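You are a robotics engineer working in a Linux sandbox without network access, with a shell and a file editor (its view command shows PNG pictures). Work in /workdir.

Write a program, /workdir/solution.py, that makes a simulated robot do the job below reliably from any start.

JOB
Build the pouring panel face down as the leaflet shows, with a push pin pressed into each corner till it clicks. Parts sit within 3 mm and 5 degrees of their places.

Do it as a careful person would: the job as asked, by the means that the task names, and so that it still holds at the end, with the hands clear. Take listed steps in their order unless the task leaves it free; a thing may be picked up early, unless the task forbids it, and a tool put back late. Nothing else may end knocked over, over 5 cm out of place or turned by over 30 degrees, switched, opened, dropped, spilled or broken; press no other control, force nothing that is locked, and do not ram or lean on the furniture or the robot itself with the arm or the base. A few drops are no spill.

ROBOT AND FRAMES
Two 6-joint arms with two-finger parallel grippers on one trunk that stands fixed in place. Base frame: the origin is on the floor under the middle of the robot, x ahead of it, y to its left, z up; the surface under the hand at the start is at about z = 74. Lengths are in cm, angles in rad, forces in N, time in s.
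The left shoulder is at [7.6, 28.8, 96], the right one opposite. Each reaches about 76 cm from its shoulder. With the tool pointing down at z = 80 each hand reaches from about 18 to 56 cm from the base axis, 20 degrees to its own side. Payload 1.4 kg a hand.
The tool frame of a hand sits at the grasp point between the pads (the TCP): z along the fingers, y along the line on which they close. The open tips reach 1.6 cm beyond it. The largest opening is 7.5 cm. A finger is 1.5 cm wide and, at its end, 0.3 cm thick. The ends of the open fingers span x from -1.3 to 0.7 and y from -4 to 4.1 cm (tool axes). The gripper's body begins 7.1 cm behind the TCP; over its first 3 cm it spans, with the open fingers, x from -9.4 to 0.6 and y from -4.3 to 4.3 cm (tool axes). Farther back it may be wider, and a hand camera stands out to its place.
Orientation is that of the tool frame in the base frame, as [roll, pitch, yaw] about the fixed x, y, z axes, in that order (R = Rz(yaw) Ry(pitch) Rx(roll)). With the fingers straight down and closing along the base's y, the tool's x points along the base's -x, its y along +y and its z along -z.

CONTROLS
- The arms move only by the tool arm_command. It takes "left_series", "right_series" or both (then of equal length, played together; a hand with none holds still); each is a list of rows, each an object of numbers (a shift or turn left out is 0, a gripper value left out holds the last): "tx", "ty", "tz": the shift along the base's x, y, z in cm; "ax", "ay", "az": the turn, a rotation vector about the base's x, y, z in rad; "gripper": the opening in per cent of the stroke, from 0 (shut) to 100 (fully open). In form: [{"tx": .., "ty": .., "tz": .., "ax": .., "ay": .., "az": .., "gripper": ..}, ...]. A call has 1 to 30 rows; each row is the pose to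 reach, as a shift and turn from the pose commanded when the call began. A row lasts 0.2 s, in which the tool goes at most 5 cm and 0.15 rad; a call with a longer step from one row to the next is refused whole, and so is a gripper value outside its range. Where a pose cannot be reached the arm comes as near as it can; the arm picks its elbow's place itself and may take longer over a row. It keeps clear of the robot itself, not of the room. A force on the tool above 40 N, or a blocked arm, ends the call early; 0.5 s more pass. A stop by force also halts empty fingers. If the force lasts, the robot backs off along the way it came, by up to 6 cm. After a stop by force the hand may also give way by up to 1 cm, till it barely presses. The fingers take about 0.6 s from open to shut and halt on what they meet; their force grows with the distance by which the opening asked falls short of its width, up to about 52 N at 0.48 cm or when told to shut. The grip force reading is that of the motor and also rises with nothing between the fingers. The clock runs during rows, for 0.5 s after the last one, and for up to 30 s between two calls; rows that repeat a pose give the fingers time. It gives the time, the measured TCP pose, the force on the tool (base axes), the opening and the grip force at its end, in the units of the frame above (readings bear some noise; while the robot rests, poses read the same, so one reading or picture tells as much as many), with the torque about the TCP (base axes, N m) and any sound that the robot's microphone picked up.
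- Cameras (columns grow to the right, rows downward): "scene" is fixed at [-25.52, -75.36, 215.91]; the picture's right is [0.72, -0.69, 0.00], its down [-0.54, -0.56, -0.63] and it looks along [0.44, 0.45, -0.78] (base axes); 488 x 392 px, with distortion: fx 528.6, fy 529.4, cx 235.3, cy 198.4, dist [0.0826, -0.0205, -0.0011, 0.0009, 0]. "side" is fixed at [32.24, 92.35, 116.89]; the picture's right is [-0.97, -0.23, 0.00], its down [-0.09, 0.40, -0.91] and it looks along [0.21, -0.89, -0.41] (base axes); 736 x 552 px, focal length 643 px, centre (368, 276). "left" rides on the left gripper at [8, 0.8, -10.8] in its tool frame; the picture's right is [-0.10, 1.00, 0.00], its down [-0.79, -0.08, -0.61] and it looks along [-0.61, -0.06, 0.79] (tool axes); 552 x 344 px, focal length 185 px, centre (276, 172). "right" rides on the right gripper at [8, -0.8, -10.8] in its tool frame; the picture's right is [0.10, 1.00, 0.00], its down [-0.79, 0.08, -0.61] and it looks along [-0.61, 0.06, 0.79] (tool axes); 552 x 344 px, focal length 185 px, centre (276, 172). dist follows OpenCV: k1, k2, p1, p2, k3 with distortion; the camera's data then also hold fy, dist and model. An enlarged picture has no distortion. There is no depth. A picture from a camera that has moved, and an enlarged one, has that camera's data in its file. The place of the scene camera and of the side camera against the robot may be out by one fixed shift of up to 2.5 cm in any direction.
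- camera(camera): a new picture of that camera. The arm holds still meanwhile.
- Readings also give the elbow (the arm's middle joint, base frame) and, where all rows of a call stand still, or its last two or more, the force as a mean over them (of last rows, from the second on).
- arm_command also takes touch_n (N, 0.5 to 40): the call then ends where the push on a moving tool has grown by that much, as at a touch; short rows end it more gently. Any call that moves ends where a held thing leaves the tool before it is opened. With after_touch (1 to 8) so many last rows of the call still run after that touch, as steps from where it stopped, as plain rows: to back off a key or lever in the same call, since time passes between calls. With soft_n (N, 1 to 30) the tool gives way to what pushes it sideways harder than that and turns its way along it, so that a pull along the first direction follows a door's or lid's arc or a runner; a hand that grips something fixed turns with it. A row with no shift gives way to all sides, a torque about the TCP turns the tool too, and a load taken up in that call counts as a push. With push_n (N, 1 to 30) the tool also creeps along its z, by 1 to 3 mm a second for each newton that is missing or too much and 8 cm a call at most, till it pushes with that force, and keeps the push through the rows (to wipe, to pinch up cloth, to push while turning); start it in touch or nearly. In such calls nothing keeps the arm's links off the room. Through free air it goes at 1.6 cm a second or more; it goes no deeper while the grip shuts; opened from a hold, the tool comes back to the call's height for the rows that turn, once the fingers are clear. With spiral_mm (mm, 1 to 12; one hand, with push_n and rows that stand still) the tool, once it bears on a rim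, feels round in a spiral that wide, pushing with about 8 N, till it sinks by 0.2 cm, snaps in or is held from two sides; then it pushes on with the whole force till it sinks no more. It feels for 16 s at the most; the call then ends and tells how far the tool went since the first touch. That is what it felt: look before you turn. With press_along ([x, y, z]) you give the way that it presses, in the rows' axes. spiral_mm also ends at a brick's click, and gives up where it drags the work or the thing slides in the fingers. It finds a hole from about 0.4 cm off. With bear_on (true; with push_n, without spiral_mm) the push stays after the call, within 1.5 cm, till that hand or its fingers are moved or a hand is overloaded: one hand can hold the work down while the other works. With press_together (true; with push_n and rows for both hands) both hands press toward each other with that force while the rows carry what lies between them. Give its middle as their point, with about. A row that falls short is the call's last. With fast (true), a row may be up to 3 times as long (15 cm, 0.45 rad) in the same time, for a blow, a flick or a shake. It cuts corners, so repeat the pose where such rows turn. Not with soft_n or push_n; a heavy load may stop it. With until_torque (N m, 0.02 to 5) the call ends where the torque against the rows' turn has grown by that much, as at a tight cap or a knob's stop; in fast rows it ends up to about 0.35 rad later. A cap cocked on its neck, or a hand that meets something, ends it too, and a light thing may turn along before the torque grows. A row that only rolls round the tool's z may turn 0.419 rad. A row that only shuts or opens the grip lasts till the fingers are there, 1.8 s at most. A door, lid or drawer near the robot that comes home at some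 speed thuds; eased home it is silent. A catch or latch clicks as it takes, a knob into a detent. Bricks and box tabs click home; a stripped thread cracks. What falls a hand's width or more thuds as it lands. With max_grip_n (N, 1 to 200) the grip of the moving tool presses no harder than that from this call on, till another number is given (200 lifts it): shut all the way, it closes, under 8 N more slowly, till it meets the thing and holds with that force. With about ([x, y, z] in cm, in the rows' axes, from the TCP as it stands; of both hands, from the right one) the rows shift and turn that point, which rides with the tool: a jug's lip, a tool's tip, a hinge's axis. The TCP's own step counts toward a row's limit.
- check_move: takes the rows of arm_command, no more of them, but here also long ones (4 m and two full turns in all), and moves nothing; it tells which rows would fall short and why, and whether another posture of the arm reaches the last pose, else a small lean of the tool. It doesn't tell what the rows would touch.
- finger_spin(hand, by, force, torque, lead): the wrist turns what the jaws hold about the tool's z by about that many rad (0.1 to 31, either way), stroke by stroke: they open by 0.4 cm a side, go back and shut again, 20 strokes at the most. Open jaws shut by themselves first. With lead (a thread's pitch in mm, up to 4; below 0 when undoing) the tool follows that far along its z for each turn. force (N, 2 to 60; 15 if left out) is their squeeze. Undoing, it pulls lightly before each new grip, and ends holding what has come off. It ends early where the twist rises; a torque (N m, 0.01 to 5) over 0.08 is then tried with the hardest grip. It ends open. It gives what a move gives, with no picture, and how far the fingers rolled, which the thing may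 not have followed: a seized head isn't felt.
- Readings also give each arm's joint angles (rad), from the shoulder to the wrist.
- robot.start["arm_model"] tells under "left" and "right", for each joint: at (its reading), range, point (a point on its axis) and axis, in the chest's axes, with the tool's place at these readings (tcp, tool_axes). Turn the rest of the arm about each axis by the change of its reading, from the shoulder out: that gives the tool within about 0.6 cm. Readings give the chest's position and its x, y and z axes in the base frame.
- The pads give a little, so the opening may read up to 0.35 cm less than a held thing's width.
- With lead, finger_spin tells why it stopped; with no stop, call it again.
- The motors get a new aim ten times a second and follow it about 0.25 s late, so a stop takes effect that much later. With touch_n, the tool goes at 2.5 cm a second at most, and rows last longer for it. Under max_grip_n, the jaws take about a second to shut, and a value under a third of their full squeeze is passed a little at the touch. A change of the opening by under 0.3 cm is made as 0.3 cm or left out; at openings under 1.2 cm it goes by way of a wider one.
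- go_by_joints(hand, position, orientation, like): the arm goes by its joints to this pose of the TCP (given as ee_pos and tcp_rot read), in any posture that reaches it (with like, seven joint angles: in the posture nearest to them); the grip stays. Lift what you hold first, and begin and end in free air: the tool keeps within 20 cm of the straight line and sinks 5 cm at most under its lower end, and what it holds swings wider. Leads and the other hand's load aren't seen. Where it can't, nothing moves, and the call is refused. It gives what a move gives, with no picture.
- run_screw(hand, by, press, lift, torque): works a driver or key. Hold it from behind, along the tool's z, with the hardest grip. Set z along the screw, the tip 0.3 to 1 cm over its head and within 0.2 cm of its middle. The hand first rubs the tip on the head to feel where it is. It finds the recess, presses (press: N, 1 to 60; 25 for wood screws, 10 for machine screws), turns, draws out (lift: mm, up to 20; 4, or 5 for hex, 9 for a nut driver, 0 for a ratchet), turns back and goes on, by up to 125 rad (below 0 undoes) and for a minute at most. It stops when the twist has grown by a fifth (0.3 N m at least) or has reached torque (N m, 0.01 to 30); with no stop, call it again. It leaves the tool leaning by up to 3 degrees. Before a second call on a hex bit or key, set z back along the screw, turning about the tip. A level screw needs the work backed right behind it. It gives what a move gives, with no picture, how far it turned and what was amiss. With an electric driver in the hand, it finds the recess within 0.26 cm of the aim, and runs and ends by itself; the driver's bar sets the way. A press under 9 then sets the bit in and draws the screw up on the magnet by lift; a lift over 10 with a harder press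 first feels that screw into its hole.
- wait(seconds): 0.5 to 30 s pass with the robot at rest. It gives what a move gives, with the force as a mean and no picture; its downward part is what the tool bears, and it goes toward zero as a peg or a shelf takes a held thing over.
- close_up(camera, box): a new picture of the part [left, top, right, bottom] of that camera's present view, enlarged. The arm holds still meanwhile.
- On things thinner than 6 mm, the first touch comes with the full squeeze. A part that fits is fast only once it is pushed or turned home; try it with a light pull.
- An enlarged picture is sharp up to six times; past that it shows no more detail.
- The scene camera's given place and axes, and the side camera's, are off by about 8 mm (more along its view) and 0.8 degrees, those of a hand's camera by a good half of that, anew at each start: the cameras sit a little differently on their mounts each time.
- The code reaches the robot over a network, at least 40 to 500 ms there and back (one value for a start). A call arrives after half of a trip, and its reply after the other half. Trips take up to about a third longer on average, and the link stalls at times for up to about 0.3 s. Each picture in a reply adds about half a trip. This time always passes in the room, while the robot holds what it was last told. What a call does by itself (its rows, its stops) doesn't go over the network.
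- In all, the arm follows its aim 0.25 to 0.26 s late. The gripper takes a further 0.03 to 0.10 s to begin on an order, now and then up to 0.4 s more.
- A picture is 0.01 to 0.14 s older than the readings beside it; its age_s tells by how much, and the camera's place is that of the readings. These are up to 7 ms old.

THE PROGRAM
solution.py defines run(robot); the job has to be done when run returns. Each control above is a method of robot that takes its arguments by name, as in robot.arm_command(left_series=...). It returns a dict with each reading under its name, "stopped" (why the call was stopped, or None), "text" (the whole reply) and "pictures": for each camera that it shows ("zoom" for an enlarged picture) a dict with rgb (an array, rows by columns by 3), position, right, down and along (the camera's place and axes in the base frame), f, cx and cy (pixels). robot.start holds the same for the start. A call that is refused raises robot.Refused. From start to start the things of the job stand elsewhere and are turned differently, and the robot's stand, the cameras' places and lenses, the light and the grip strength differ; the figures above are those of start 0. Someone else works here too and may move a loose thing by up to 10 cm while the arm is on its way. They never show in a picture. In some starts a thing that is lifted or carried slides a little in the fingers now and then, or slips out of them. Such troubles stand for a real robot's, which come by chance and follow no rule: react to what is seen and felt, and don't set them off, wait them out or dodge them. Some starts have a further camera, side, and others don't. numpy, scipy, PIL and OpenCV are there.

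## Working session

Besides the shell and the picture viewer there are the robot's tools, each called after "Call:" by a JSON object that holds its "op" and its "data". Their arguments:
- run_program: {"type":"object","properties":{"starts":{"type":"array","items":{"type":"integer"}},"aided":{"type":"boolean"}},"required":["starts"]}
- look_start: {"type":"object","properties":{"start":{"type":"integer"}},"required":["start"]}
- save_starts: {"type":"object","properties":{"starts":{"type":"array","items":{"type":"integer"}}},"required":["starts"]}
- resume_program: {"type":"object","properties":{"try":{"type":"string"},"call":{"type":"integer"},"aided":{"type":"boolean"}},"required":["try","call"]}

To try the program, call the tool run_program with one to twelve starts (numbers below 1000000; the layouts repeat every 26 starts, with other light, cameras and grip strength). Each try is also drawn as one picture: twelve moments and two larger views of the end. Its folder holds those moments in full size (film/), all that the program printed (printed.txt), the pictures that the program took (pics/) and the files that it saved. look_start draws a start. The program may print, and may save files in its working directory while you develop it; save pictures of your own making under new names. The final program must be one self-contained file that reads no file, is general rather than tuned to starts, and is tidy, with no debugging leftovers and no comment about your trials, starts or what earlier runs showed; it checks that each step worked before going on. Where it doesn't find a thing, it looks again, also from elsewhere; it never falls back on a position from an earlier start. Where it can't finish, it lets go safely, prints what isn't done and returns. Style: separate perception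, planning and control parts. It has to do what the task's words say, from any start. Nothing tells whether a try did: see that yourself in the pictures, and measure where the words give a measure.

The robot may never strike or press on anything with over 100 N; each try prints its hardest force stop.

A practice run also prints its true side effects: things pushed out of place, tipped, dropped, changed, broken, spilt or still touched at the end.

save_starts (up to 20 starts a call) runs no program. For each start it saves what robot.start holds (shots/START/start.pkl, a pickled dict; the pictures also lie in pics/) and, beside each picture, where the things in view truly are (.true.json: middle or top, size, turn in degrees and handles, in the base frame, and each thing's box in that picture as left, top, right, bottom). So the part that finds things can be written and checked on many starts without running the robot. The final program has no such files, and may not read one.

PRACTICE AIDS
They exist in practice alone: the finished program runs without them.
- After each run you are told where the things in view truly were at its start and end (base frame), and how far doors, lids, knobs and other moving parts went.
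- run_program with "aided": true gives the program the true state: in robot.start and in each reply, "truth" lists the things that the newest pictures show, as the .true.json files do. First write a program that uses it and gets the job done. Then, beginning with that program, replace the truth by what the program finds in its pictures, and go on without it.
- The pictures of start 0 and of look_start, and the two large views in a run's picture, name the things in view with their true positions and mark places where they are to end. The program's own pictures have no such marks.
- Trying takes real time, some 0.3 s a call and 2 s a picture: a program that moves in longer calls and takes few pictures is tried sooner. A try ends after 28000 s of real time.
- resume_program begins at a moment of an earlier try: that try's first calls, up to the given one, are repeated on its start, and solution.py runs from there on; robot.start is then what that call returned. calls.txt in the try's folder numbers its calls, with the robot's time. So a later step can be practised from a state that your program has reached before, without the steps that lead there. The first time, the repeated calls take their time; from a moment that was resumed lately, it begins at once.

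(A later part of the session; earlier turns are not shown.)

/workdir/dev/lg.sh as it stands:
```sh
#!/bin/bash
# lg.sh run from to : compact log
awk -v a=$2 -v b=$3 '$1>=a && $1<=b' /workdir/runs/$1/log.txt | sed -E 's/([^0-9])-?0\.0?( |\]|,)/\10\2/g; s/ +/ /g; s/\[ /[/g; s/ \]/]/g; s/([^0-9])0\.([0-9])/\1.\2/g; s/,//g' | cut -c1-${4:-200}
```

```bash
cd /workdir; cat src/d_find.py src/h_survey.py
```

```text
CELL = 0.3
TABLE_GREY = 90     # the brightness to which pictures of the table are brought
LIKELY, SURE = 0.62, 0.85
EDGE_STEP = 0.5     # the change in the root of brightness, from cell to cell, that is half sure to be an edge

Lead = collections.namedtuple('Lead', 'promise shape place yaw')


def level_pose(shape, x=0, y=0, level=0, yaw=0):
    """A thing lying at rest."""
    return lying_pin(x, y, level, yaw) if shape is PIN else flat_pose(x, y, level, yaw)


# The other ways in which a part can come to lie.
ODD_RESTS = {shape: [rested(shape, rot_x(roll * DEG)) for roll in (90, -90, 180)] for shape in BARS}
ODD_RESTS[BLOCK] = [rested(BLOCK, turn(angle * DEG))
                    for turn, angle in ((rot_y, -29.7), (rot_x, 29.7), (rot_y, 90), (rot_x, -90), (rot_x, 180))]


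def look_alikes(shape, things):
    """The things against which a shape does not stand out."""
    return [thing for thing in things if thing.shape is LEAFLET
            or (thing.shape is not MAT_SHAPE and (thing.shape is PIN) == (shape is PIN))]


def colour_map(view, shape, hiding, unknown):
    """How well each pixel suits a shape, or unknown where the hand or these things are; a block shows on pale wood."""
    rgb = view.image * view.gain
    suits = colour_kinds(rgb, view.gain)[..., BLUE if shape is PIN else WOOD]
    pale = [thing for thing in hiding if shape is BLOCK and thing.shape in (PANEL, *BARS)]
    if pale:
        redness = (rgb[..., 0] - rgb[..., 1]) / np.maximum(rgb[..., 0] - rgb[..., 2], 10)
        suits = np.where(view.cover(pale, 1), suits * soft(redness, 0.42, 0.56), suits)
    hidden = view.cover(view.camera.bodies() + [thing for thing in hiding if thing not in pale], 1)
    return np.float32(np.where(hidden, unknown, suits))


@functools.lru_cache(maxsize=None)
def stencils(shape):
    """For a range of turns: the shape's footprint less a band around it."""
    turns = {PIN: range(0, 180, 45), BLOCK: range(0, 90, 10)}.get(shape, range(-90, 90, 4))
    corners = carry(level_pose(shape), np.vstack([c for c in shape.corners if np.ptp(c[:, 0]) > 0.3]))
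    found = []
    for yaw in np.array(turns) * DEG:
        outline = (corners @ rot_z(yaw).T)[:, 1::-1] / CELL
        half = np.ceil(np.abs(outline).max(0) + 2.2 / CELL).astype(int)
        inside = np.zeros(2 * half[::-1] + 1, np.uint8)
        cv2.fillConvexPoly(inside, cv2.convexHull(np.int32((outline + half) * 8)), 1, shift=3)
        away = cv2.distanceTransform(1 - inside, cv2.DIST_L2, 3) * CELL
        core = cv2.erode(inside, np.ones((3, 3)))
        band = (away > 0.6) & (away < 1.9)
        found.append((yaw, np.float32(core / core.sum() - band / band.sum())))
    return found


class Chart:
    """A picture redrawn as a map, as if all that it shows lay at one level."""

    def __init__(self, view, level):
        self.view = view
        self.places = level_map(np.arange(12, 92, CELL), np.arange(-65, 80, CELL), level)
        self.pixels, depth = view.project(self.places)
        steep = angle_between(view.camera.pose[:3, 3] - self.places, UP) < 66 * DEG
        self.shown = view.inside(self.pixels, 2) & (depth > NEAREST) & steep
        self.rgb = view.colours(self.pixels)

    def redrawn(self, picture, unknown=0):
        return np.where(self.shown, cv2.remap(picture, np.float32(self.pixels), None, cv2.INTER_LINEAR), unknown)

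    def table_colour(self):
        """The table is the commonest of the dull colours below the camera."""
        hand = self.redrawn(self.view.cover(self.view.camera.bodies(), 1), 1)
        rgb = self.rgb[(hand == 0) & (self.places[..., 0] > 25)]
        vivid = np.ptp(rgb, axis=1) / (rgb.sum(1) + 20)
        return np.median(rgb[vivid < np.quantile(vivid, 0.4)], axis=0)

    def leads(self, shape, scores, least):
        """The peaks in a map of scores for each of the shape's stencils, best first."""
        best, turns = np.max(scores, 0), np.argmax(scores, 0)
        peaks = np.argwhere((best > least) & (best == cv2.dilate(best, np.ones((15, 15)))))
        found = [Lead(best[k, n], shape, self.places[k, n], stencils(shape)[turns[k, n]][0]) for k, n in peaks]
        return sorted(found, key=lambda lead: -lead.promise)

    def by_colour(self, shape, hiding, least=0.52):
        """Where the map has a patch of the shape's colour and size."""
        suits = self.redrawn(colour_map(self.view, shape, hiding, 0.35), 0.35)
        return self.leads(shape, [cv2.filter2D(suits, -1, stencil) for _, stencil in stencils(shape)], least)

    def by_edges(self, bar, things, ground):
        """Where edges that none of the things accounts for run like the sides of a bar, on one thing as the ground."""
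        known = self.view.cover(self.view.camera.bodies())
        columns, rows = Matches(self.view, things, things, 0, 2).pixels.round().astype(int).T
        known[rows, columns] = 1
        fresh = self.redrawn(cv2.dilate(known, np.ones((5, 5))), 1) == 0
        along_x, along_y = np.gradient(np.sqrt(self.rgb), axis=(0, 1))
        slope = along_x + 1j * along_y
        heading = -fresh.astype(int) * (slope ** 2).sum(-1) / ((np.abs(slope) ** 2).sum(-1) + EDGE_STEP ** 2)
        on_ground = self.redrawn(self.view.cover([ground], 20)) > 0
        scores = []
        for yaw, stencil in stencils(bar):
            rim = cv2.dilate(np.float32(stencil > 0), np.ones((3, 3))) - (stencil > 0)
            runs = np.float32(np.maximum((heading * np.exp(-2j * yaw)).real, 0))
            scores.append(cv2.filter2D(runs, -1, rim / rim.sum()) * on_ground)
        return self.leads(bar, scores, 0.3)


def overlay(view, bodies, things, slack):
    """Shifts each body on its level to where its outline best covers its colour; tells how well each does."""
    small = view.shrunk(3)
    suits = colour_map(small, bodies[0].shape, look_alikes(bodies[0].shape, things), 0.5)
    scores = []
    for body in bodies:
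        pixel, depth = small.project(body.middle)
        scale = small.focal / max(depth, 8)
        inside = small.cover([body])
        band = cv2.dilate(inside, np.ones((2 * int(0.3 * scale) + 3,) * 2)) - inside
        pad = int(slack * scale) + 1
        stencil = np.float32(inside / max(inside.sum(), 1) - band / max(band.sum(), 1))
        score = cv2.matchTemplate(np.pad(suits, pad, constant_values=0.5), stencil, cv2.TM_CCORR)
        _, best, _, shift = cv2.minMaxLoc(score)
        body.pose = shifted(body.pose, small.on_level(pixel + shift - pad, body.middle[2]) - body.middle)
        scores.append(best)
    return np.array(scores)


def likeness(fit, body):
    """How well a fitted body explains the pictures, scaled to the contrast of its edges; holes count for a third."""
    share, count = fit.support(body)
    holes = fit.holes & (fit.owner == fit.fitted.index(body))
    share = share if holes.sum() < 6 else (2 * share + fit.agree[holes].mean()) / 3
    return share * soft(count, 10, 30) * {PIN: 1.2, BLOCK: 1.2, RACK: 0.82}.get(body.shape, 1)


def guesses_at(lead, eye, things, rests):
    """Groups of near guesses at the thing behind a lead, one group for each way that it may lie and face."""
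    shape, sight = lead.shape, eye + np.outer(np.linspace(0.8, 1.01, 40), lead.place - eye)
    floor = level_of(things, sight)
    k = np.argmax(sight[:, 2] < floor + 1.25)
    if shape is PIN:
        turns = np.arange(0, 360, 15).reshape(4, 6)
    else:
        turns = np.add.outer((0, 90, 180, 270), (-6, 0, 6)) if shape is BLOCK else [(-2, 0, 2)]
    return [[Body(shape, level_pose(shape, *sight[k, :2], floor[k], lead.yaw + turn * DEG) @ rest) for turn in group]
            for rest in rests for group in turns]


def uneven(body, things):
    """Whether there is a step in what lies under a body or right beside it."""
    away = carry(body.pose, body.shape.skin[::3]) - body.middle
    return np.ptp(level_of(things, body.middle + away + 0.4 * unit(away))) > 0.2


def let_down(body, things, eye):
    """Moves a body along its line of sight, and tilts it, till it rests on what lies under it."""
    for _ in range(2):
        middle = body.middle
        away = carry(body.pose, body.shape.skin[::2]) - middle
        above = middle[2] + away[:, 2] - level_of(things, middle + away - 0.3 * unit(away))
        rows = np.c_[np.ones(len(away)), away[:, 1], -away[:, 0]]
        lift, *tilt = linprog((1, 0, 0), -rows, above, bounds=[(None, None), (-0.22, 0.22), (-0.22, 0.22)]).x
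        moved = middle + lift * (middle - eye) / (middle - eye)[2]
        body.pose = make_pose(rot_of((*tilt, 0)), moved) @ shifted(body.pose, -middle)


def best_match(view, things, groups, slack, fresh=False):
    """Of groups of guesses at a thing that lies at rest, the likest one, fitted, and its likeness."""
    best, scores = [], []
    for group in groups:
        body = group[0]
        if len(group) > 1:
            overlay(view, group, things, slack)
            body = group[overlay(view, group, things, 0.6).argmax()]
        doubt = spread(0.25, 0.15, 0.12, 0.1) if body.shape is PIN else spread(0.5, 0.05, 0.12, 0.006)
        if body.shape is not PIN and uneven(body, things):
            doubt = spread(0.5, 0.05, 0.3, 0.04)
            if fresh:
                let_down(body, things, view.camera.pose[:3, 3])
        fit = align([view], things + [body], {body: doubt}, 0.5 if body.shape in (PIN, BLOCK) else 1.8)
        best.append(body)
        scores.append(likeness(fit, body))
    DEBUG('match', view, [best[np.argmax(scores)]], things, [(b.shape.name, s) for b, s in zip(best, scores)])
    body = best[np.argmax(scores)]
    if body.shape is PIN:
        body.pose = rolled(body.pose, np.cross(UP, body.pose[:3, 2]))
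    return body, max(scores)


def unhidden(view, body, things):
    """The share of a body that is in the picture with nothing before it."""
    points, eye = carry(body.pose, body.shape.skin[::4]), view.camera.pose[:3, 3]
    pixels, depth = view.project(points)
    others = view.camera.bodies() + [thing for thing in things if thing is not body]
    return np.mean(view.inside(pixels) & (depth > NEAREST) & (cast_all(others, eye, points - eye)[0] > 0.93))


def examine(hand, scene, leads, coloured):
    """The likest thing behind some rival leads, from a close picture, and its likeness.

    Once the work has begun, a part may have fallen and lie in any way. The close picture's colours line the guesses
    up only if the leads came by colour.
    """
    eye, lying = hand.camera().pose[:3, 3], scene.without(hand.load)

    def guesses(odd):
        groups = [group for lead in leads
                  for group in guesses_at(lead, eye, lying, ODD_RESTS.get(lead.shape, []) if odd else [np.eye(4)])]
        return groups if coloured else [group[1:2] for group in groups]

    usual, odd = guesses(False), guesses(True) * scene.surveyed()
    view = hand.look(np.vstack([group[0].corners() for group in usual + odd]), margin=1.5)
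    slack = 1.5 if leads[0].shape in (PIN, BLOCK) else 4.0
    body, score = best_match(view, lying, usual, slack, fresh=True)
    if odd:
        other, rival = best_match(view, lying, odd, slack, fresh=True)
        body, score = (other, rival - 0.05) if rival - 0.05 > score else (body, score)
    apart = (all(thing.clearance(body.middle[None], 1.0) > 0.3 for thing in lying)
             and scene.room(carry(body.pose, body.shape.skin)) > -0.6)
    return body, score if apart and unhidden(view, body, scene.things) > 0.9 else min(score, LIKELY)


def scan(hand, scene, enough):
    """Adds the things that the hand now sees to the scene, a missing part if its likeness is above enough.

    Gives places that want another look.
    """
    chart, unsure = Chart(hand.look(), TABLE_Z + 1.2), []

    def follow_up(leads, coloured):
        leads = sorted(leads, key=lambda lead: -lead.promise)
        while leads:
            promise, shape, place, yaw = leads[0]
            first = Body(shape, level_pose(shape, *place[:2], level_of(scene.without(hand.load), place[None])[0], yaw))
            rivals = [lead for lead in leads if (lead.shape is PIN) == (shape is PIN)
                      and first.clearance(np.array([[*lead.place[:2], first.middle[2]]]), 1.0) < 1.0]
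            leads = [lead for lead in leads if not any(lead is rival for rival in rivals)]
            if unhidden(chart.view, first, scene.things) < 0.8:
                unsure.extend([place] * int(promise > 0.62))
                continue
            body, score = examine(hand, scene, list({lead.shape: lead for lead in reversed(rivals)}.values()), coloured)
            needed = enough if body.shape in PARTS else LIKELY
            if score > (needed if scene.missing(body.shape) else SURE):
                scene.things.append(body)
            elif promise > 0.7 or score > 0.5:
                unsure.append(place)

    patches = [chart.by_colour(shape, look_alikes(shape, scene.things)) for shape in (*PARTS, RACK)]
    follow_up(sum(patches, []), coloured=True)
    for bar in BARS:
        if scene.surveyed() and scene.missing(bar):
            follow_up(chart.by_edges(bar, scene.things, scene.panel)[:3], coloured=False)
    return unsure


class LeafletFinder:
    """Adds up, picture by picture, where along each line behind the panel the table steps up to white paper."""

    ALONG = np.arange(-50, 51)

    def __init__(self, scene):
        self.scene, self.views = scene, []
        behind, yaw = grid(np.arange(LEAFLET_NEAREST, 38, 0.4), np.arange(-20, 21) * DEG)
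        self.lines = shifted(flat_pose(behind, 0, TABLE_Z, yaw), scene.panel.middle * (1, 1, 0))
        self.steps = np.zeros((len(self.lines), len(self.ALONG)))

    def add(self, view):
        hidden = view.cover(view.camera.bodies() + [self.scene.panel], 2)

        def sample(x):
            z = max(x, 0) * LEAFLET_TOP[1] / LEAFLET_TOP[0]
            pixels, depth = view.project(carry(self.lines, level_map([x], self.ALONG, z)[0]))
            shown = cv2.remap(1 - hidden, np.float32(pixels), None, cv2.INTER_NEAREST) * (depth > NEAREST)
            return np.where(shown[..., None] > 0, view.colours(pixels), np.nan)

        table = np.max([sample(x).max(-1) for x in (-1.4, -0.7)], 0)
        paper = np.max([sample(x).min(-1) for x in (0.3, 0.7, 1.1)], 0)
        self.steps += np.nan_to_num(soft(paper / (table + 2), 0.95, 1.2) - 0.5)
        self.views.append(view)

    def leaflet(self):
        """The leaflet, if the pictures so far show its front foot and where that ends; else None."""
        sums = cv2.blur(np.clip(self.steps, -1, 1), (2 * LEAFLET_HALF + 1, 1), borderType=cv2.BORDER_CONSTANT)
        line, k = np.unravel_index(sums.argmax(), sums.shape)
        rival = sums[line, np.abs(self.ALONG - self.ALONG[k]) > 5].max()
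        if sums.max() < 0.7 or sums.max() - rival < 0.06:
            return None
        leaflet = Body(LEAFLET, self.lines[line] @ flat_pose(0, self.ALONG[k], 0))
        align(self.views, self.scene.things + [leaflet], {leaflet: lying(0.6, 0.02)}, 1.5)
        DEBUG('match', self.views[-1], [leaflet], self.scene.things, [('s', sums.max()), ('r', sums.max() - rival)])
        return leaflet


class Robot:
    """Both hands at one scene; while one works, the other waits at the side."""

    def __init__(self, robot, scene):
        self.scene = scene
        self.hands = [Hand(robot, name) for name in ('right', 'left')]
        self.lookouts = {hand: Lookouts(hand) for hand in self.hands}
        self.out = list(self.hands)

    def park(self, keep=None):
        for hand in [hand for hand in self.out if hand is not keep]:
            side = hand.arm.side
            self.go(hand, hand.arm.solve(tool_pose((24, -52 * side, 100), -0.9 * side)))
            self.out.remove(hand)

    def use(self, hand):
        self.park(keep=hand)
        self.out = [hand]

    def go(self, hand, q, gap=None):
        path = route(self.scene, hand, q, gap)
        if path is None:
            raise Trouble(f'the {hand.name} hand has no clear way')
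        hand.travel(path, gap=gap)

    def visit(self, hand, merit):
        """Takes the hand to its best lookout."""
        self.use(hand)
        index, path = self.lookouts[hand].best(self.scene, merit)
        hand.travel(path)
        return index

    def recover(self):
        """Notes a part that has left the fingers, and takes the hands clear."""
        for hand in self.out:
            part = hand.load
            if part and hand.gap < hand.grasp.width - 1:
                hand.release(FULL_GAP)
                self.scene.forget(part)
            if self.scene.clearance(carry(hand.pose, outline(hand)), hand.load) < 1.0:
                hand.withdraw()
            if hand.stopped:
                hand.resync()


class Survey:
    """Finds the panel, calibrates both arms on it, and finds the other things."""

    SIGHTINGS = 10
    LOOKS = 24
    OVERVIEWS = ((48, 9), (40, -3), (48, 21), (57, 3), (38, 14))

    def __init__(self, robot):
        self.robot, self.scene = robot, robot.scene
        self.beginnings = 0
        self.dice = np.random.default_rng(0)

    def overview(self, hand, middle):
        """A high view of the table around a place, which also gives the camera's colour cast."""
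        lookouts = self.robot.lookouts[hand]
        x, y = grid(np.linspace(-15, 15, 7), np.linspace(-24, 24, 7))
        high = hand.arm.tool(lookouts.q)[:, 2, 3] > 94
        self.robot.visit(hand, high * lookouts.sight(np.c_[x + middle[0], y + middle[1], 0 * x + PANEL_Z]).sum(1))
        view = hand.look()
        colour = Chart(view, TABLE_Z).table_colour()
        hand.gain = view.gain = np.float32(view.gain * TABLE_GREY / colour)
        return view

    def find_panel(self, hand, middle):
        chart = Chart(self.overview(hand, middle), PANEL_Z)
        leads = [lead for lead in chart.by_colour(PANEL, [], 0.4) if lead.place[0] > STAND.bounds[1][0] + PANEL_HALF[0]]
        for lead in leads[:2]:
            panel = Body(PANEL, flat_pose(*lead.place, lead.yaw))
            if self.sight(hand, Calibration(hand.arm, panel, anchored=False), [panel]):
                return panel
        raise Trouble('the panel is not to be seen')

    def find_panel_again(self, hand):
        """Looks for the panel, with the parts on it, around the place where it was."""
        scene, panel = self.scene, self.scene.panel
        before = panel.pose
        for aside in ((0, 0, 0), (-6, 8, 0), (-6, -8, 0), (8, 0, 0)):
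            chart = Chart(self.overview(hand, before[:3, 3] + aside), PANEL_Z + 0.5)
            for _, _, place, yaw in chart.by_colour(PANEL, hand.in_view(chart.view.camera), 0.4)[:2]:
                panel.pose = flat_pose(*place[:2], PANEL_Z, yaw_of(before) + wrap(2 * (yaw - yaw_of(before))) / 2)
                view = hand.look(panel.corners(), margin=3.0)
                fit = align([view], scene.things, {panel: spread(1.2, 0.08, 0.2, 0.004)}, 3.5, scene.assembly())
                DEBUG('view', view, scene.assembly(), scene.things, f'refind {fit.support()[0]:.2f}')
                if fit.support()[0] > 0.52 and fit.support()[1] > 60:
                    scene.panel_lost = False
                    return
            panel.pose = before
        raise Trouble('the panel is not to be found')

    def sight(self, hand, calibration, things):
        """Measures where the camera is against the panel, and learns from it."""
        panel, doubt = calibration.panel, calibration.doubt(hand.q) + spread(0.15, 0.005)
        slack = float(np.clip(2 * np.sqrt(np.trace(doubt[:3, :3]) + 400 * np.trace(doubt[3:, 3:])), 0.8, 5))
        view = hand.look(panel.corners(), margin=slack)
        fit = align([view], things, {view.camera: doubt}, slack, [panel])
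        share, count = fit.support()
        DEBUG('sight', view, [panel], things, share, count, slack)
        if share > 0.4 and count > 60:
            calibration.add(hand.q, hand.play, view.camera.pose, fit.doubt(view.camera))
        return share > 0.4 and count > 60

    def calibrate(self, hand, anchored):
        panel = self.scene.panel
        calibration = Calibration(hand.arm, panel, anchored)
        lookouts = self.robot.lookouts[hand]
        marks = carry(panel.pose, np.c_[np.vstack([DOWELS, (DOWELS + np.roll(DOWELS, 1, 0)) / 2]), np.ones(8)])
        fresh = (lookouts.sight(marks) > 0.15).sum(1) >= 7
        misses = 0
        while misses < 5:
            misses += not self.sight(hand, calibration, self.scene.things)
            if len(calibration.sightings) == self.SIGHTINGS:
                return
            news = np.linalg.slogdet(np.eye(6) + calibration.doubt(lookouts.q) @ np.linalg.inv(spread(0.1, 0.004)))[1]
            fresh &= lookouts.elsewhere(0.25)
            self.robot.visit(hand, news * fresh)
        raise Trouble(f'the {hand.name} camera does not make out the panel')

    def find_leaflet(self):
        x, y = grid((22, 30), np.linspace(-28, 28, 9))
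        foot = self.scene.panel.pose[:3, 3] + np.c_[x, y, 0 * x]
        finder = LeafletFinder(self.scene)
        for hand in self.robot.hands[::-1]:
            lookouts = self.robot.lookouts[hand]
            merit = lookouts.sight(foot).sum(1)
            for _ in range(5):
                self.robot.visit(hand, merit)
                finder.add(hand.look())
                leaflet = finder.leaflet()
                if leaflet:
                    return leaflet
                merit *= lookouts.elsewhere(0.6)
        return None

    def search(self, shapes, near=None):
        """Looks around, first near a place if one is given, till the scene holds all things of these shapes."""
        scene, robot = self.scene, self.robot
        x, y = grid(np.arange(20, 84, 4.0), np.arange(-56, 57, 4.0) + scene.panel.pose[1, 3])
        cells = np.c_[x, y, np.full(len(x), TABLE_Z + 1)]

        def around(place, reach):
            return np.exp(-0.5 * (norm(cells[:, :2] - place[:2]) / reach) ** 2)

        low = level_of(scene.without(*(hand.load for hand in robot.hands)), cells) < TABLE_Z + 7
        need = around(scene.panel.middle + (3, 0, 0), 45) * low * (x > scene.panel.middle[0] - 23)
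        need *= 1 if near is None else 0.02 + around(near, 8)
        sights = {hand: robot.lookouts[hand].sight(cells) for hand in robot.hands}
        for turn in range(self.LOOKS):
            if not any(scene.missing(shape) for shape in shapes if shape in PARTS or turn < 10):
                return
            merits = {hand: sight @ need * (1 if hand in robot.out else 0.6) * self.dice.uniform(0.85, 1, len(sight))
                      for hand, sight in sights.items()}
            hand = max(merits, key=lambda hand: merits[hand].max())
            index = robot.visit(hand, merits[hand])
            total = need.sum()
            need *= 1 - 0.9 * sights[hand][index]
            sights[hand][~robot.lookouts[hand].elsewhere(0.25)] = 0
            for place in scan(hand, scene, max(LIKELY, 0.8 - 0.02 * turn)):
                need += 0.03 * total * around(place, 2.5)
            DEBUG('log', f'look {turn} {hand.name} {hand.pose[:3, 3].round()} ' + ' '.join(str(len(scene.parts(s))) for s in [*PARTS, RACK]))

    def begin(self):
        """Till things are found, the hands keep above them all, and before the place where the leaflet may be."""
        scene, (first, second) = self.scene, self.robot.hands
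        ceiling = Body(block_of('unknown things', 10, 100, -80, 90, 70, TABLE_Z + 5.5))
        scene.things, scene.guards = [], [Body(STAND), ceiling]
        first.arm.errors = second.arm.errors = ERROR_MEAN
        self.beginnings += 1
        panel = scene.panel = self.find_panel(first, self.OVERVIEWS[(self.beginnings - 1) % len(self.OVERVIEWS)])
        wall = Body(block_of('unknown leaflet', LEAFLET_NEAREST, 60, -30, 30, -2, 30), make_pose(at=panel.pose[:3, 3]))
        scene.guards.append(wall)
        mat = scene.mat = Body(MAT_SHAPE, raised(panel.pose, TABLE_Z - PANEL_Z))
        scene.things += [panel, mat]
        mat.ride_on(panel)
        self.calibrate(first, anchored=False)
        self.overview(second, panel.middle)
        self.calibrate(second, anchored=True)
        mat.ride_on(None)
        leaflet = self.find_leaflet()
        if leaflet:
            scene.things.append(leaflet)
            scene.guards.remove(wall)
        self.search([*PARTS, RACK])
        scene.guards.remove(ceiling)
        scene.extent = np.vstack([thing.corners()[:, :2] for thing in scene.things])
```

```bash
cd /workdir; sed -n 199,305p src/f_plan.py; sed -n '/^class Scene/,$p' src/b_shapes.py; grep -n "NEEDLE\|PIN_\|DOWEL" src/b_shapes.py | head -30
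```

```text
def free_seats(scene, shape):
    taken = [part.local[:3, 3] for part in scene.mounted(shape)]
    return [seat for seat in SEATS[shape] if all(norm(seat[0, :3, 3] - place) > 3 for place in taken)]


def backed(tool, by):
    """The tool pose drawn up by so much, within the plane of its pads."""
    across = tool[..., :3, 1]
    return shifted(tool, by * unit(UP - across * across[..., 2:]))


def hand_fits(scene, arm, tool, opening, *ignored):
    """Whether the open hand is clear there and on its way down; the tips may come down to a surface."""
    skin = hand_shape(opening, arm.side).skin
    tips = skin[:, 2] > -1.25
    return all(scene.clearance(carry(backed(tool, up), skin[~tips]), *ignored) > 0.55
               and scene.clearance(carry(backed(tool, up + 0.55), skin[tips]), *ignored) > 0.25
               for up in (0, 1.5, 3.5))


def leeway(part):
    """Poses a little off a part's own, for which a grasp still takes it, and what they cost."""
    if part.shape is PIN:
        roll, turn = grid((0, -7, 7, -14, 14, -20, 20), (0, -9, 9, -18, 18))
        about, rot = PIN_HEAD, rot_x(turn * DEG) @ rot_z(roll * DEG)
        cost, lift = (roll / 12) ** 2 + np.abs(turn) / 12, 0.024 * np.abs(roll)
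    elif part.shape is BLOCK:
        turn = np.array([0, -8, 8, -15, 15])
        about, rot, cost, lift = np.zeros(3), rot_z(turn * DEG), np.abs(turn) / 12, 0 * turn
    else:
        roll = np.array([0, -6, 6, -12, 12])
        about, rot, cost, lift = UP, rot_x(roll * DEG), np.abs(roll) / 10, 0.035 * np.abs(roll)
    return raised(part.pose @ make_pose(rot, about) @ make_pose(at=-about), lift), cost


def rake_poses(bar, grip, part, way):
    """Poses of a bar that is held at grip, with its other end low behind a part; and what each costs."""
    end = -np.sign(grip[0, 3])
    slopes, rolls = np.array([0, 6, 12, 18, 26, 34, 42]) * DEG, np.arange(-60, 61, 10) * DEG
    options = grid((-1, 1), slopes, rolls, (3.2, 1.5, 0.7))
    side, slope, roll, beyond = np.compress(options[1] * options[3] < 1.1, options, axis=1)
    rot = rot_z(np.arctan2(way[1], way[0]) + side * np.pi / 2) @ rot_y(end * slope) @ rot_x(roll)
    behind = ((part.middle - part.corners()) @ way).max() + BAR_HALF_WIDTH + RUN_UP
    blade = np.outer(end * (bar.shape.bounds[1][0] - beyond), (1, 0, 0)) + UP
    poses = make_pose(rot, part.middle - behind * way) @ make_pose(at=-blade)
    lowest = carry(poses, np.vstack(bar.shape.corners))[..., 2].min(1)
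    return raised(poses, TABLE_Z + 0.45 - lowest), 2 * slope + 1.5 * np.abs(roll) - 0.6 * beyond


Move = collections.namedtuple('Move', 'cost part hand grasp take put seat')
Stroke = collections.namedtuple('Stroke', 'cost move part start shift')


def by_cost(options):
    return sorted(filter(None, options), key=lambda option: option.cost)


def cheapest_of(options):
    return next(iter(by_cost(options)), None)


def lowest_of(costs, count):
    """The indices of up to so many of the lowest costs that are finite."""
    return [k for k in np.argsort(costs)[:count] if np.isfinite(costs[k])]


class Planner:
    """Finds the cheapest way for a part to a seat, laying it down to take it anew up to twice on the way."""

    def __init__(self, scene, hands):
        self.scene, self.hands = scene, hands
        self.failures = {hand: [] for hand in hands}     # tool poses

    @contextlib.contextmanager
    def attempt(self, hand, tool):
        """Remembers where a hand was working if the enclosed step fails."""
        self.failures[hand].append(tool)
        yield
        self.failures[hand].pop()

    def effort(self, hand, tools):
        """The strain of working at each tool pose and of coming to it; more where a step has failed before."""
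        arm = hand.arm
        cost = np.maximum(*(strain(arm, arm.motors_for(backed(tools, by), rough=True)) for by in (0, HOVER)))
        for failed in self.failures[hand]:
            cost += 2 * np.exp(-((tools - failed) ** 2 * (2, 2, 2, 0.1)).sum((-1, -2)))
        return cost

    def distance(self, places):
        """How far each place is from the nearer arm."""
        return np.min([norm((places - hand.arm.root)[..., :2]) for hand in self.hands], axis=0)

    def spots(self, part):
        """Frames with level room for a part all round: not before the panel, and on it only if the part is due."""
        scene, relief = self.scene, Relief(self.scene.without(part))
        x, y, yaw = np.random.default_rng(0).uniform((20, -55, 0), (62, 62, 2 * np.pi), (30000, 3)).T
        places = np.c_[x, y, relief.heights[relief.cells(np.c_[x, y, 0 * x])]]
        frames = flat_pose(*places.T, yaw)
        points = carry(frames @ level_pose(part.shape), part.shape.skin[::7])
        cells, berth = relief.cells(points), 1.2 if part.shape in BARS else 1.8
        level = relief.around(berth)[cells].max(1) - relief.around(berth, cv2.erode)[cells].min(1) < 0.1
        hull = ConvexHull(scene.extent).equations
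        on_table = (places[:, 2] < TABLE_Z + 0.05) & ((places[:, :2] @ hull[:, :2].T + hull[:, 2]).max(1) < -2.5)
        on_panel = (np.abs(places[:, 2] - PANEL_Z) < 0.1) & (part.shape is scene.due() and part.pose[2, 2] > -0.5)
        x, y, _ = np.moveaxis(carry(inverse(scene.panel.pose), points), -1, 0)
        before = ((x < -PANEL_HALF[0]) & (np.abs(y) < PANEL_HALF[1] + 2)).any(1)
class Scene:
    """What is known to stand where."""

    def __init__(self):
        self.things = []
        self.guards = []                # spaces to keep out of
        self.panel = self.mat = None
        self.panel_lost = False
        self.doubted = None             # a part on the panel that wants a second look
        self.extent = None              # points that are surely on the table
        self.last_seen = {}             # by shape: where a part went missing

    def forget(self, part):
        self.things.remove(part)
        self.last_seen[part.shape] = part.middle

    def without(self, *bodies):
        return [thing for thing in self.things if thing not in bodies]

    def parts(self, shape):
        return [thing for thing in self.things if thing.shape is shape]

    def missing(self, shape):
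        return len(self.parts(shape)) < PARTS.get(shape, 1)

    def surveyed(self):
        return self.extent is not None

    def mounted(self, shape):
        return [part for part in self.parts(shape) if part.base is self.panel]

    def loose(self, shape):
        return [part for part in self.parts(shape) if part.base is not self.panel]

    def lying(self):
        return [thing for thing in self.things if thing.shape in PARTS and thing.base is None]

    def due(self):
        """The kind of part that is to be mounted next."""
        return next((shape for shape, count in PARTS.items() if len(self.mounted(shape)) < count), None)

    def on_panel(self, part):
        """Whether any of a part is over the panel or right beside it."""
        points = carry(inverse(self.panel.pose) @ part.pose, part.shape.skin)
        return np.all(np.abs(points[:, :2]) < PANEL_HALF + 0.5, axis=1).any()

    @staticmethod
    def beside(part, others):
        return any(other.clearance(carry(part.pose, part.shape.skin), 4.0) < 4.0 for other in others)

    def assembly(self):
        return [self.panel] + [thing for thing in self.things if thing.base is self.panel]

    def clearance(self, points, *ignored):
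        """How near the points come to anything, up to 2 cm; the leaflet is given a wider berth."""
        gaps = [points[:, 2].min() - TABLE_Z]
        for body in self.guards + self.without(*ignored):
            berth = 1.0 if body.shape is LEAFLET else 0.0
            gaps.append(body.clearance(points, 2 + berth) - berth)
        return min(gaps)

    def room(self, points, *ignored):
        """How near the points come to a thing other than the table and the mat, up to 2 cm."""
        return min(thing.clearance(points, 2.0) for thing in self.without(self.mat, *ignored))


class Relief:
    """The height of whatever is uppermost, as a map of the table."""

    STEP = 0.4
    PLACES = level_map(np.arange(10, 94, STEP), np.arange(-70, 82, STEP), TABLE_Z)

    def __init__(self, bodies):
        self.heights = np.float32(level_of(bodies, self.PLACES.reshape(-1, 3)).reshape(self.PLACES.shape[:2]))

    @classmethod
    def cells(cls, points):
        index = np.round((points - cls.PLACES[0, 0])[..., :2] / cls.STEP).astype(int)
        return tuple(np.moveaxis(np.clip(index, 0, np.subtract(cls.PLACES.shape[:2], 1)), -1, 0))

    def around(self, within, extreme=cv2.dilate):
        """The map of the greatest height, or with erode the least, that near to each place."""
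        width = 2 * round(within / self.STEP) + 1
        return extreme(self.heights, cv2.getStructuringElement(cv2.MORPH_ELLIPSE, (width, width)))
2:TABLE, MAT, WOOD, DOWEL, CHERRY, BLUE, STEEL, HAND, HOLE, CARD = range(10)
122:DOWELS = (PANEL_HALF - BAR_HALF_WIDTH) * [(1, 1), (-1, 1), (-1, -1), (1, -1)]
123:DOWEL_RADIUS = 0.49
124:DOWEL_HEIGHT = 2.5
130:NEEDLE = 1.2
131:PIN_HEIGHT = 3.09
132:PIN_RADIUS = 1.29
133:PIN_HEAD = np.array([0, 0, 2.82])
134:PIN_WIDTH = 2.0
135:PIN_SLOPE = 5.4 * DEG
147:    for x, y in DOWELS:
148:        shape.turned(x, y, [(DOWEL_RADIUS, 0), (DOWEL_RADIUS, DOWEL_HEIGHT - 0.2), (0.36, DOWEL_HEIGHT)], DOWEL)
149:        shape.ring(x, y, 0, DOWEL_RADIUS)
150:        shape.ring(x, y, DOWEL_HEIGHT, 0.26, hole=True)
187:    shape.turned(0, 0, [(PIN_RADIUS, 0), (PIN_RADIUS, 0.16), (1.21, 0.34), (0.75, 0.75)], BLUE)
189:    shape.turned(0, 0, [(0.65, 2.4), (1.01, 2.65), (1.01, 2.99), (0.89, PIN_HEIGHT)], BLUE)
190:    shape.turned(0, 0, [(0.09, -NEEDLE), (0.09, 0)], STEEL)
191:    for radius, z in ((PIN_RADIUS, 0), (PIN_RADIUS, 0.16), (1.01, 2.65), (1.01, 2.99), (0.89, PIN_HEIGHT)):
257:    middle = flat_pose(x, y, level + PIN_RADIUS - 1.5 * PIN_SLOPE, yaw)
258:    return middle @ make_pose(rot_y(np.pi / 2 + PIN_SLOPE)) @ make_pose(at=(0, 0, -1.5))
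```

```bash
cd /workdir; python3 tmp/pin.py 067 | tail -60; cat tmp/nw.py; cat tmp/nw3.py
```

```text
48
[ 1  0  0  5 11 15 13  1  0  0  0  0  0]
067_232 751 0.11,0.87  i.75:.84/1 L10 i.79:.80/1 g1.84(.12,.68) g1.87(.05,.55) g2.12(.08,.42) S i.75:-.02/1
067_233 785 0.08,0.97  i.75:.89/2 L30 i.76:.89/1 g1.72(.20,.85) g1.72(.34,.69) g2.03(.12,.63) g1.8(.17,.55) S i.70:.01/1
067_234 730 0.08,0.94  i.72:.89/2 L20 i.81:.89/1 g1.87(.06,.80) g1.87(.22,.73) g1.83(.08,.70) S i.80:.03/2
067_234 864 0.15,0.94  i.76:1.00/2 L25 i.83:.99/2 g1.78(.14,.96) g1.8(.09,.74) S i.83:.01/1
067_237 659 0.09,0.98  i.77:.95/1 L25 i.82:.96/1 g2.19(.07,.74) g1.88(.10,.66) g1.86(.09,.76) g1.86(.17,.65) S i.84:-.02/1
067_237 861 0.10,0.95  i.76:.85/1 L10 i.80:.87/1 g1.82(.10,.78) g2.07(.23,.44) g1.81(.19,.64) S i.83:.08/1
067_238 672 0.14,0.92  i.76:.90/2 L20 i.72:.83/2 g2.13(.11,.62) g1.85(.13,.55) g1.85(.13,.65) S i.80:-.02/1
067_238 765 0.20,1.51  !808
067_239 615 0.09,0.98  i.76:.93/1 L15 i.80:.96/0 g1.86(.07,.79) g2.18(.02,.40) g1.82(.14,.68) S i.83:.11/1
067_239 711 0.06,0.89  i.82:.83/2 L10 i.81:.84/2 g1.82(.06,.71) g1.79(.06,.59) g1.82(.13,.57) S i.81:.03/1
067_251 995 0.24,0.64  i.54:.11/5 L10 i.40:.20/6 i.75:-.05/1 !1025
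import sys; sys.path.insert(0,'/workdir/dev')
from exp_job import *
import glob
sol.DEBUG=lambda *a:None
run=sys.argv[1]
for n in sorted(int(p.split('/')[-1][:-4]) for p in glob.glob(f'/workdir/runs/{run}/st/*.pkl')):
    if not int(sys.argv[2])<=n<=int(sys.argv[3]): continue
    job=load_state(f'/workdir/runs/{run}/st/{n}.pkl'); sc,pl=job.scene,job.planner
    for p in sc.lying():
        if pl.distance(p.middle)>60:
            t=list(pl.takes(p)); print(n,p.shape.name,p.middle.round(1),'d',pl.distance(p.middle).round(1),'yaw',round(np.degrees(np.arctan2(p.pose[1,2],p.pose[0,2]))),'within',pl.within_reach(p.shape,p.pose),'takes',[round(m.cost,1) for m in t],'aside',(lambda m:m and round(m.cost,1))(job.move_aside([p])), 'miss',[s.name for s in PARTS if sc.missing(s)])
    print(n,'missing',[s.name for s in PARTS if sc.missing(s)],'holder',job.holder() and job.holder().load.shape.name)
import sys; sys.path.insert(0,'/workdir/dev')
from exp_job import *
sol.DEBUG=lambda *a:None
for a in sys.argv[1:]:
    run,n=a.split(':')
    job=load_state(f'/workdir/runs/{run}/st/{n}.pkl'); sc,pl=job.scene,job.planner
    rack=sc.parts(RACK)[0]; print(a,'rack',rack.corners().min(0),rack.corners().max(0))
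    for p in pl.stranded():
        print('pin',p.corners().min(0),p.corners().max(0),'axis',p.pose[:3,2])
        gr=grasps_for(p); starts,sc_=leeway(p); tools=starts@np.array([g.pose for g in gr])[:,None]
        c=np.array([pl.effort(h,tools) for h in pl.hands])+sc_+np.array([[g.cost/2] for g in gr]); c[:,[g.exact for g in gr],1:]=np.inf
        for k in np.argsort(c.ravel())[:5]:
            s,g,t=np.unravel_index(k,c.shape); print('  grasp',g,gr[g].exact,round(c[s,g,t],1),hand_fits(sc,pl.hands[s].arm,tools[g,t],gr[g].opening,p),pl.hands[s].arm.motors_for(tools[g,t]))
    seen=[]
    oc=pl.stroke_is_clear
    def clear(st):
        bar, grasp, arm = st.move.part, st.move.grasp, st.move.hand.arm
        fingers = hand_shape(round(grasp.width, 1), arm.side).skin[::2]
        points = np.vstack([carry(inverse(grasp.pose), bar.shape.skin), fingers])
        along = shifted(st.start @ grasp.pose, np.linspace(st.shift, 0 * st.shift, 7))
        above = [raised(along[-1], 2.5), backed(raised(along[-1], 1.0), HOVER), raised(along[0], HOVER)]
        seen.append((st.cost,st.shift,[sc.clearance(carry(t, points), bar, st.part) for t in [*along,*above]])); return False
    pl.stroke_is_clear=clear; pl.strokes(); print(len(seen))
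    for c,s,cl in sorted(seen,key=lambda r:-min(r[2]))[:5]: print(round(c,1),s,np.array(cl))
```

```bash
cd /workdir; python3 tmp/nw.py 067_start251 190 600 2>&1 | cut -c1-260; ls runs/067_start251/st | sort -n | tr '\n' ' '; cat tmp/pin.py
```

```text
194 push pin [ 79.8 -30.8  75.2] d 73.8 yaw 82 within False takes [] aside None miss ['push pin']
194 corner block [ 66.9 -47.7  75.1] d 63.4 yaw 146 within True takes [np.float64(0.5), np.float64(0.6), np.float64(1.8), np.float64(1.8), np.float64(2.3)] aside 5.4 miss ['push pin']
194 missing ['push pin'] holder short bar
251 corner block [ 66.9 -47.7  75.1] d 63.4 yaw 146 within True takes [np.float64(0.5), np.float64(0.6), np.float64(1.8), np.float64(1.8), np.float64(2.3)] aside 4.3 miss ['push pin']
251 push pin [ 67.2 -10.3  75.3] d 64.3 yaw -77 within True takes [np.float64(0.9), np.float64(1.6), np.float64(1.7), np.float64(2.1)] aside 4.7 miss ['push pin']
251 missing ['push pin'] holder short bar
264 corner block [ 66.9 -47.7  75.1] d 63.4 yaw 146 within True takes [np.float64(0.5), np.float64(0.6), np.float64(1.8), np.float64(1.8), np.float64(2.3)] aside 4.4 miss []
264 push pin [ 67.2 -10.3  75.3] d 64.3 yaw -77 within True takes [np.float64(1.6), np.float64(2.1)] aside 6.1 miss []
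264 push pin [ 71.1 -24.6  75.2] d 65.3 yaw 52 within False takes [] aside None miss []
264 missing [] holder None
281 corner block [ 66.9 -47.7  75.1] d 63.4 yaw 146 within True takes [np.float64(0.5), np.float64(0.6), np.float64(1.8), np.float64(1.8), np.float64(2.3)] aside 4.4 miss []
281 push pin [ 67.2 -10.3  75.3] d 64.3 yaw -77 within True takes [np.float64(1.6), np.float64(2.1)] aside 6.1 miss []
281 push pin [ 71.1 -24.6  75.2] d 65.3 yaw 52 within False takes [] aside None miss []
281 missing [] holder long bar
322 corner block [ 66.9 -47.7  75.1] d 63.4 yaw 146 within True takes [np.float64(0.5), np.float64(0.6), np.float64(1.8), np.float64(1.8), np.float64(2.3)] aside 4.4 miss []
322 push pin [ 67.2 -10.3  75.3] d 64.3 yaw -77 within True takes [np.float64(1.6), np.float64(2.1)] aside 6.1 miss []
322 push pin [ 71.1 -24.6  75.2] d 65.3 yaw 52 within False takes [] aside None miss []
322 missing [] holder None
351 corner block [ 66.9 -47.7  75.1] d 63.4 yaw 146 within True takes [np.float64(0.5), np.float64(0.6), np.float64(1.8), np.float64(1.8), np.float64(2.3)] aside 4.0 miss []
351 push pin [ 67.2 -10.3  75.3] d 64.3 yaw -77 within True takes [np.float64(1.6), np.float64(2.1)] aside 6.1 miss []
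351 push pin [ 71.1 -24.6  75.2] d 65.3 yaw 52 within False takes [] aside None miss []
351 missing [] holder None
368 corner block [ 66.9 -47.7  75.1] d 63.4 yaw 146 within True takes [np.float64(0.5), np.float64(0.6), np.float64(1.8), np.float64(1.8), np.float64(2.3)] aside 4.0 miss []
368 push pin [ 67.2 -10.3  75.3] d 64.3 yaw -77 within True takes [np.float64(1.6), np.float64(2.1)] aside 6.1 miss []
368 push pin [ 71.1 -24.6  75.2] d 65.3 yaw 52 within False takes [] aside None miss []
368 missing [] holder long bar
411 corner block [ 66.9 -47.7  75.1] d 63.4 yaw 146 within True takes [np.float64(0.5), np.float64(0.6), np.float64(1.8), np.float64(1.8), np.float64(2.3)] aside 4.0 miss []
411 push pin [ 67.2 -10.3  75.3] d 64.3 yaw -77 within True takes [np.float64(1.6), np.float64(2.1)] aside 6.1 miss []
411 push pin [ 71.1 -24.6  75.2] d 65.3 yaw 52 within False takes [] aside None miss []
411 missing [] holder None
428 corner block [ 66.9 -47.7  75.1] d 63.4 yaw 146 within True takes [np.float64(0.5), np.float64(0.6), np.float64(1.8), np.float64(1.8), np.float64(2.3)] aside 4.0 miss []
428 push pin [ 67.2 -10.3  75.3] d 64.3 yaw -77 within True takes [np.float64(1.6), np.float64(2.1)] aside 6.1 miss []
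428 push pin [ 71.1 -24.6  75.2] d 65.3 yaw 52 within False takes [] aside None miss []
428 missing [] holder short bar
467 corner block [ 66.9 -47.7  75.1] d 63.4 yaw 146 within True takes [np.float64(0.5), np.float64(0.6), np.float64(1.8), np.float64(1.8), np.float64(2.3)] aside 3.9 miss []
467 push pin [ 67.2 -10.3  75.3] d 64.3 yaw -77 within True takes [np.float64(1.6), np.float64(2.1)] aside 6.0 miss []
467 push pin [ 71.1 -24.6  75.2] d 65.3 yaw 52 within False takes [] aside None miss []
467 missing [] holder None
485 push pin [ 67.2 -10.3  75.3] d 64.3 yaw -77 within True takes [np.float64(1.6), np.float64(2.1)] aside 6.0 miss []
485 push pin [ 71.1 -24.6  75.2] d 65.3 yaw 52 within False takes [] aside None miss []
485 missing [] holder corner block
495 push pin [ 67.2 -10.3  75.3] d 64.3 yaw -77 within True takes [np.float64(1.6), np.float64(2.1)] aside 6.1 miss []
495 push pin [ 71.1 -24.6  75.2] d 65.3 yaw 52 within False takes [] aside None miss []
495 missing [] holder None
512 push pin [ 71.1 -24.6  75.2] d 65.3 yaw 52 within False takes [] aside None miss []
512 missing [] holder push pin
523 push pin [ 71.1 -24.6  75.2] d 65.3 yaw 52 within False takes [] aside None miss ['push pin']
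523 missing ['push pin'] holder None
545 push pin [ 71.1 -24.6  75.2] d 65.3 yaw 52 within False takes [] aside None miss []
545 missing [] holder short bar
597 push pin [ 71.1 -24.6  75.2] d 65.3 yaw 52 within False takes [] aside None miss []
597 missing [] holder None
0.pkl 85.pkl 101.pkl 155.pkl 194.pkl 251.pkl 264.pkl 281.pkl 322.pkl 351.pkl 368.pkl 411.pkl 428.pkl 467.pkl 485.pkl 495.pkl 512.pkl 523.pkl 545.pkl 597.pkl 615.pkl 654.pkl 676.pkl 717.pkl 734.pkl 772.pkl 789.pkl 820.pkl 837.pkl 862.pkl 897.pkl 913.pkl 938.pkl 972.pkl 995.pkl 1022.pkl 1025.pkl 1028.pkl 1030.pkl 1032.pkl 1088.pkl 1208.pkl 1261.pkl 1344.pkl 1444.pkl 1542.pkl import sys,glob,re,numpy as np
rows=[]
def vec(l): return np.array(eval(re.search(r'\[\[.*?\]\]',l).group(0))[0])
for pre in sys.argv[1:]:
  for f in sorted(glob.glob(f'/workdir/runs/{pre}*/log.txt')):
    cur=None
    for l in open(f):
        w=l.split()
        if len(w)<2 or not w[0].isdigit(): continue
        if w[1] in('mount','pick','lay','look') or (w[1]=='TROUBLE'):
            if cur and w[1]=='TROUBLE': cur['t']+=' !'+w[0]; continue
            if cur: rows.append(cur)
            cur=None
        if w[1]=='mount' and w[2]=='push': cur=dict(t='',id=f"{f.split('/')[-2][:3]}_{f.split('/')[-2][9:]} {w[0]}",z=[],seen=None)
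        elif cur and w[1]=='seen': cur['seen']=vec(l)
        elif cur and w[1]=='inspect':
            v=vec(l); tl=np.array([float(x) for x in re.search(r'tilt \[(.*)\]',l).group(1).split()]); cur['z'].append(v[2]); cur['t']+=f' i{w[2][1:]}:{v[2]:.2f}/{np.hypot(*tl)*57:.0f}'
        elif cur and w[1]=='grip' and w[3]!='of': v=[float(x) for x in re.search(r'\[(.*)\]',l).group(1).split()]; cur['t']+=f' g{w[2]}({np.hypot(*v[:2]):.2f},{v[2]:.2f})'
        elif cur and w[1] in('left','right'): cur['t']+=f' L{w[-1]}'
        elif cur and w[1]=='!': cur['t']+=' S' if 'snap' in l else ' ?'
    if cur: rows.append(cur)
print(len(rows))
z=np.array([r['z'][0] for r in rows if r['z']]); print(np.histogram(z,np.arange(0.6,1.3,0.05))[0])
for r in rows:
    if '!' in r['t'] or r['t'].count(' g')!=2 or (r['z'] and r['z'][0]>0.97): s=r['seen']; print(r['id'],f'{np.hypot(*s[:2]):.2f},{s[2]:.2f}' if s is not None else '',r['t'].replace('0.','.'))
```

```bash
cd /workdir; dev/lg.sh 067_start251 240 265 230; dev/lg.sh 067_start251 460 530 230
```

```text
 249 drawn miss [[.1 0 0] [.1 0 .1]]
 254 look 0 right [58. -28. 94.] 2 2 4 4 1
 254 lay short bar right cost 3.7 from [57. -25. 88.] to [58. -22. 74.] relay True q [.07 .81 1.63 .37 1.33 -.46]
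 256 load .75/.81 all .75 gap 2.32 slip [-.01 .03 .04 0 0 0] 
 264 pick long bar left cost 1.9 from [48. 21. 75.] to [44. 2. 75.] relay False q [.61 .89 1.39 .82 1.51 -.96]
 460 down [[.03 -.08 .28] [.03 -.12 .22]]
 462 load .79/.81 all .77 gap 2.32 slip [-.01 .01 .05 0 0 0] panel [.05 -.05 -.09]
 462 seen [[-.01 -.03 .41] [-.01 -.05 .27]]
 467 inspect .91 all .84 off [[.09 -.19 0] [.09 -.18 0]] tilt [0 0.]
 467 pick far corner block right cost 3.9 from [67. -48. 75.] to [48. -19. 74.]
 469 confirm 1.13 moved [.14 .12 -.16 0 0 0]
 471 confirm 1.14 moved [-.03 .03 -.01 0 0 0]
 483 grip 5.47 of 5.6 miss [-.04 -.08 -.12] z [.66 .24 -.71] y [-.34 .94 0]
 485 load .64/.64/.66 all .64 gap 5.47 slip [0 0 .04 0 0 0] 
 485 lay corner block right cost 3.2 from [67. -47. 79.] to [48. -19. 74.] relay True q [.06 .93 1.42 .99 .77 -1.76]
 487 load .77/.78 all .77 gap 5.47 slip [-.01 0 .01 0 0 0] 
 495 pick far push pin right cost 6.1 from [67. -10. 75.] to [52. -34. 75.]
 497 confirm .93 moved [.11 -.03 -.29 -.03 -.01 -.03]
 499 confirm .86 moved [.01 .06 .01 .01 0 0]
 510 grip 4.23 of 4.3 miss [.18 .12 .04] z [.7 .12 -.71] y [-.2 .98 -.02]
 512 load .49/.49/.51 all .49 gap 4.23 slip [-.31 .06 .13 -.01 0 .07] 
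 512 lay push pin right cost 2.9 from [67. -10. 79.] to [52. -34. 75.] relay True q [-.04 .67 2.13 -.38 1.81 .2]
 514 load .36/.35 all .36 gap 4.23 slip [-.01 0 .01 0 0 0] 
 523 confirm .47 moved [-.46 .23 .11 .04 -.01 .11]
 523 TROUBLE a push pin is not where it was
 527 look 0 right [60. -25. 94.] 2 2 4 4 1
 527 pick short bar right cost 1.5 from [58. -22. 75.] to [50. 13. 75.] relay False q [.93 1.21 .81 .76 2.02 .86]
 529 confirm .94 moved [-.21 -.08 .03 0 0 0]
```

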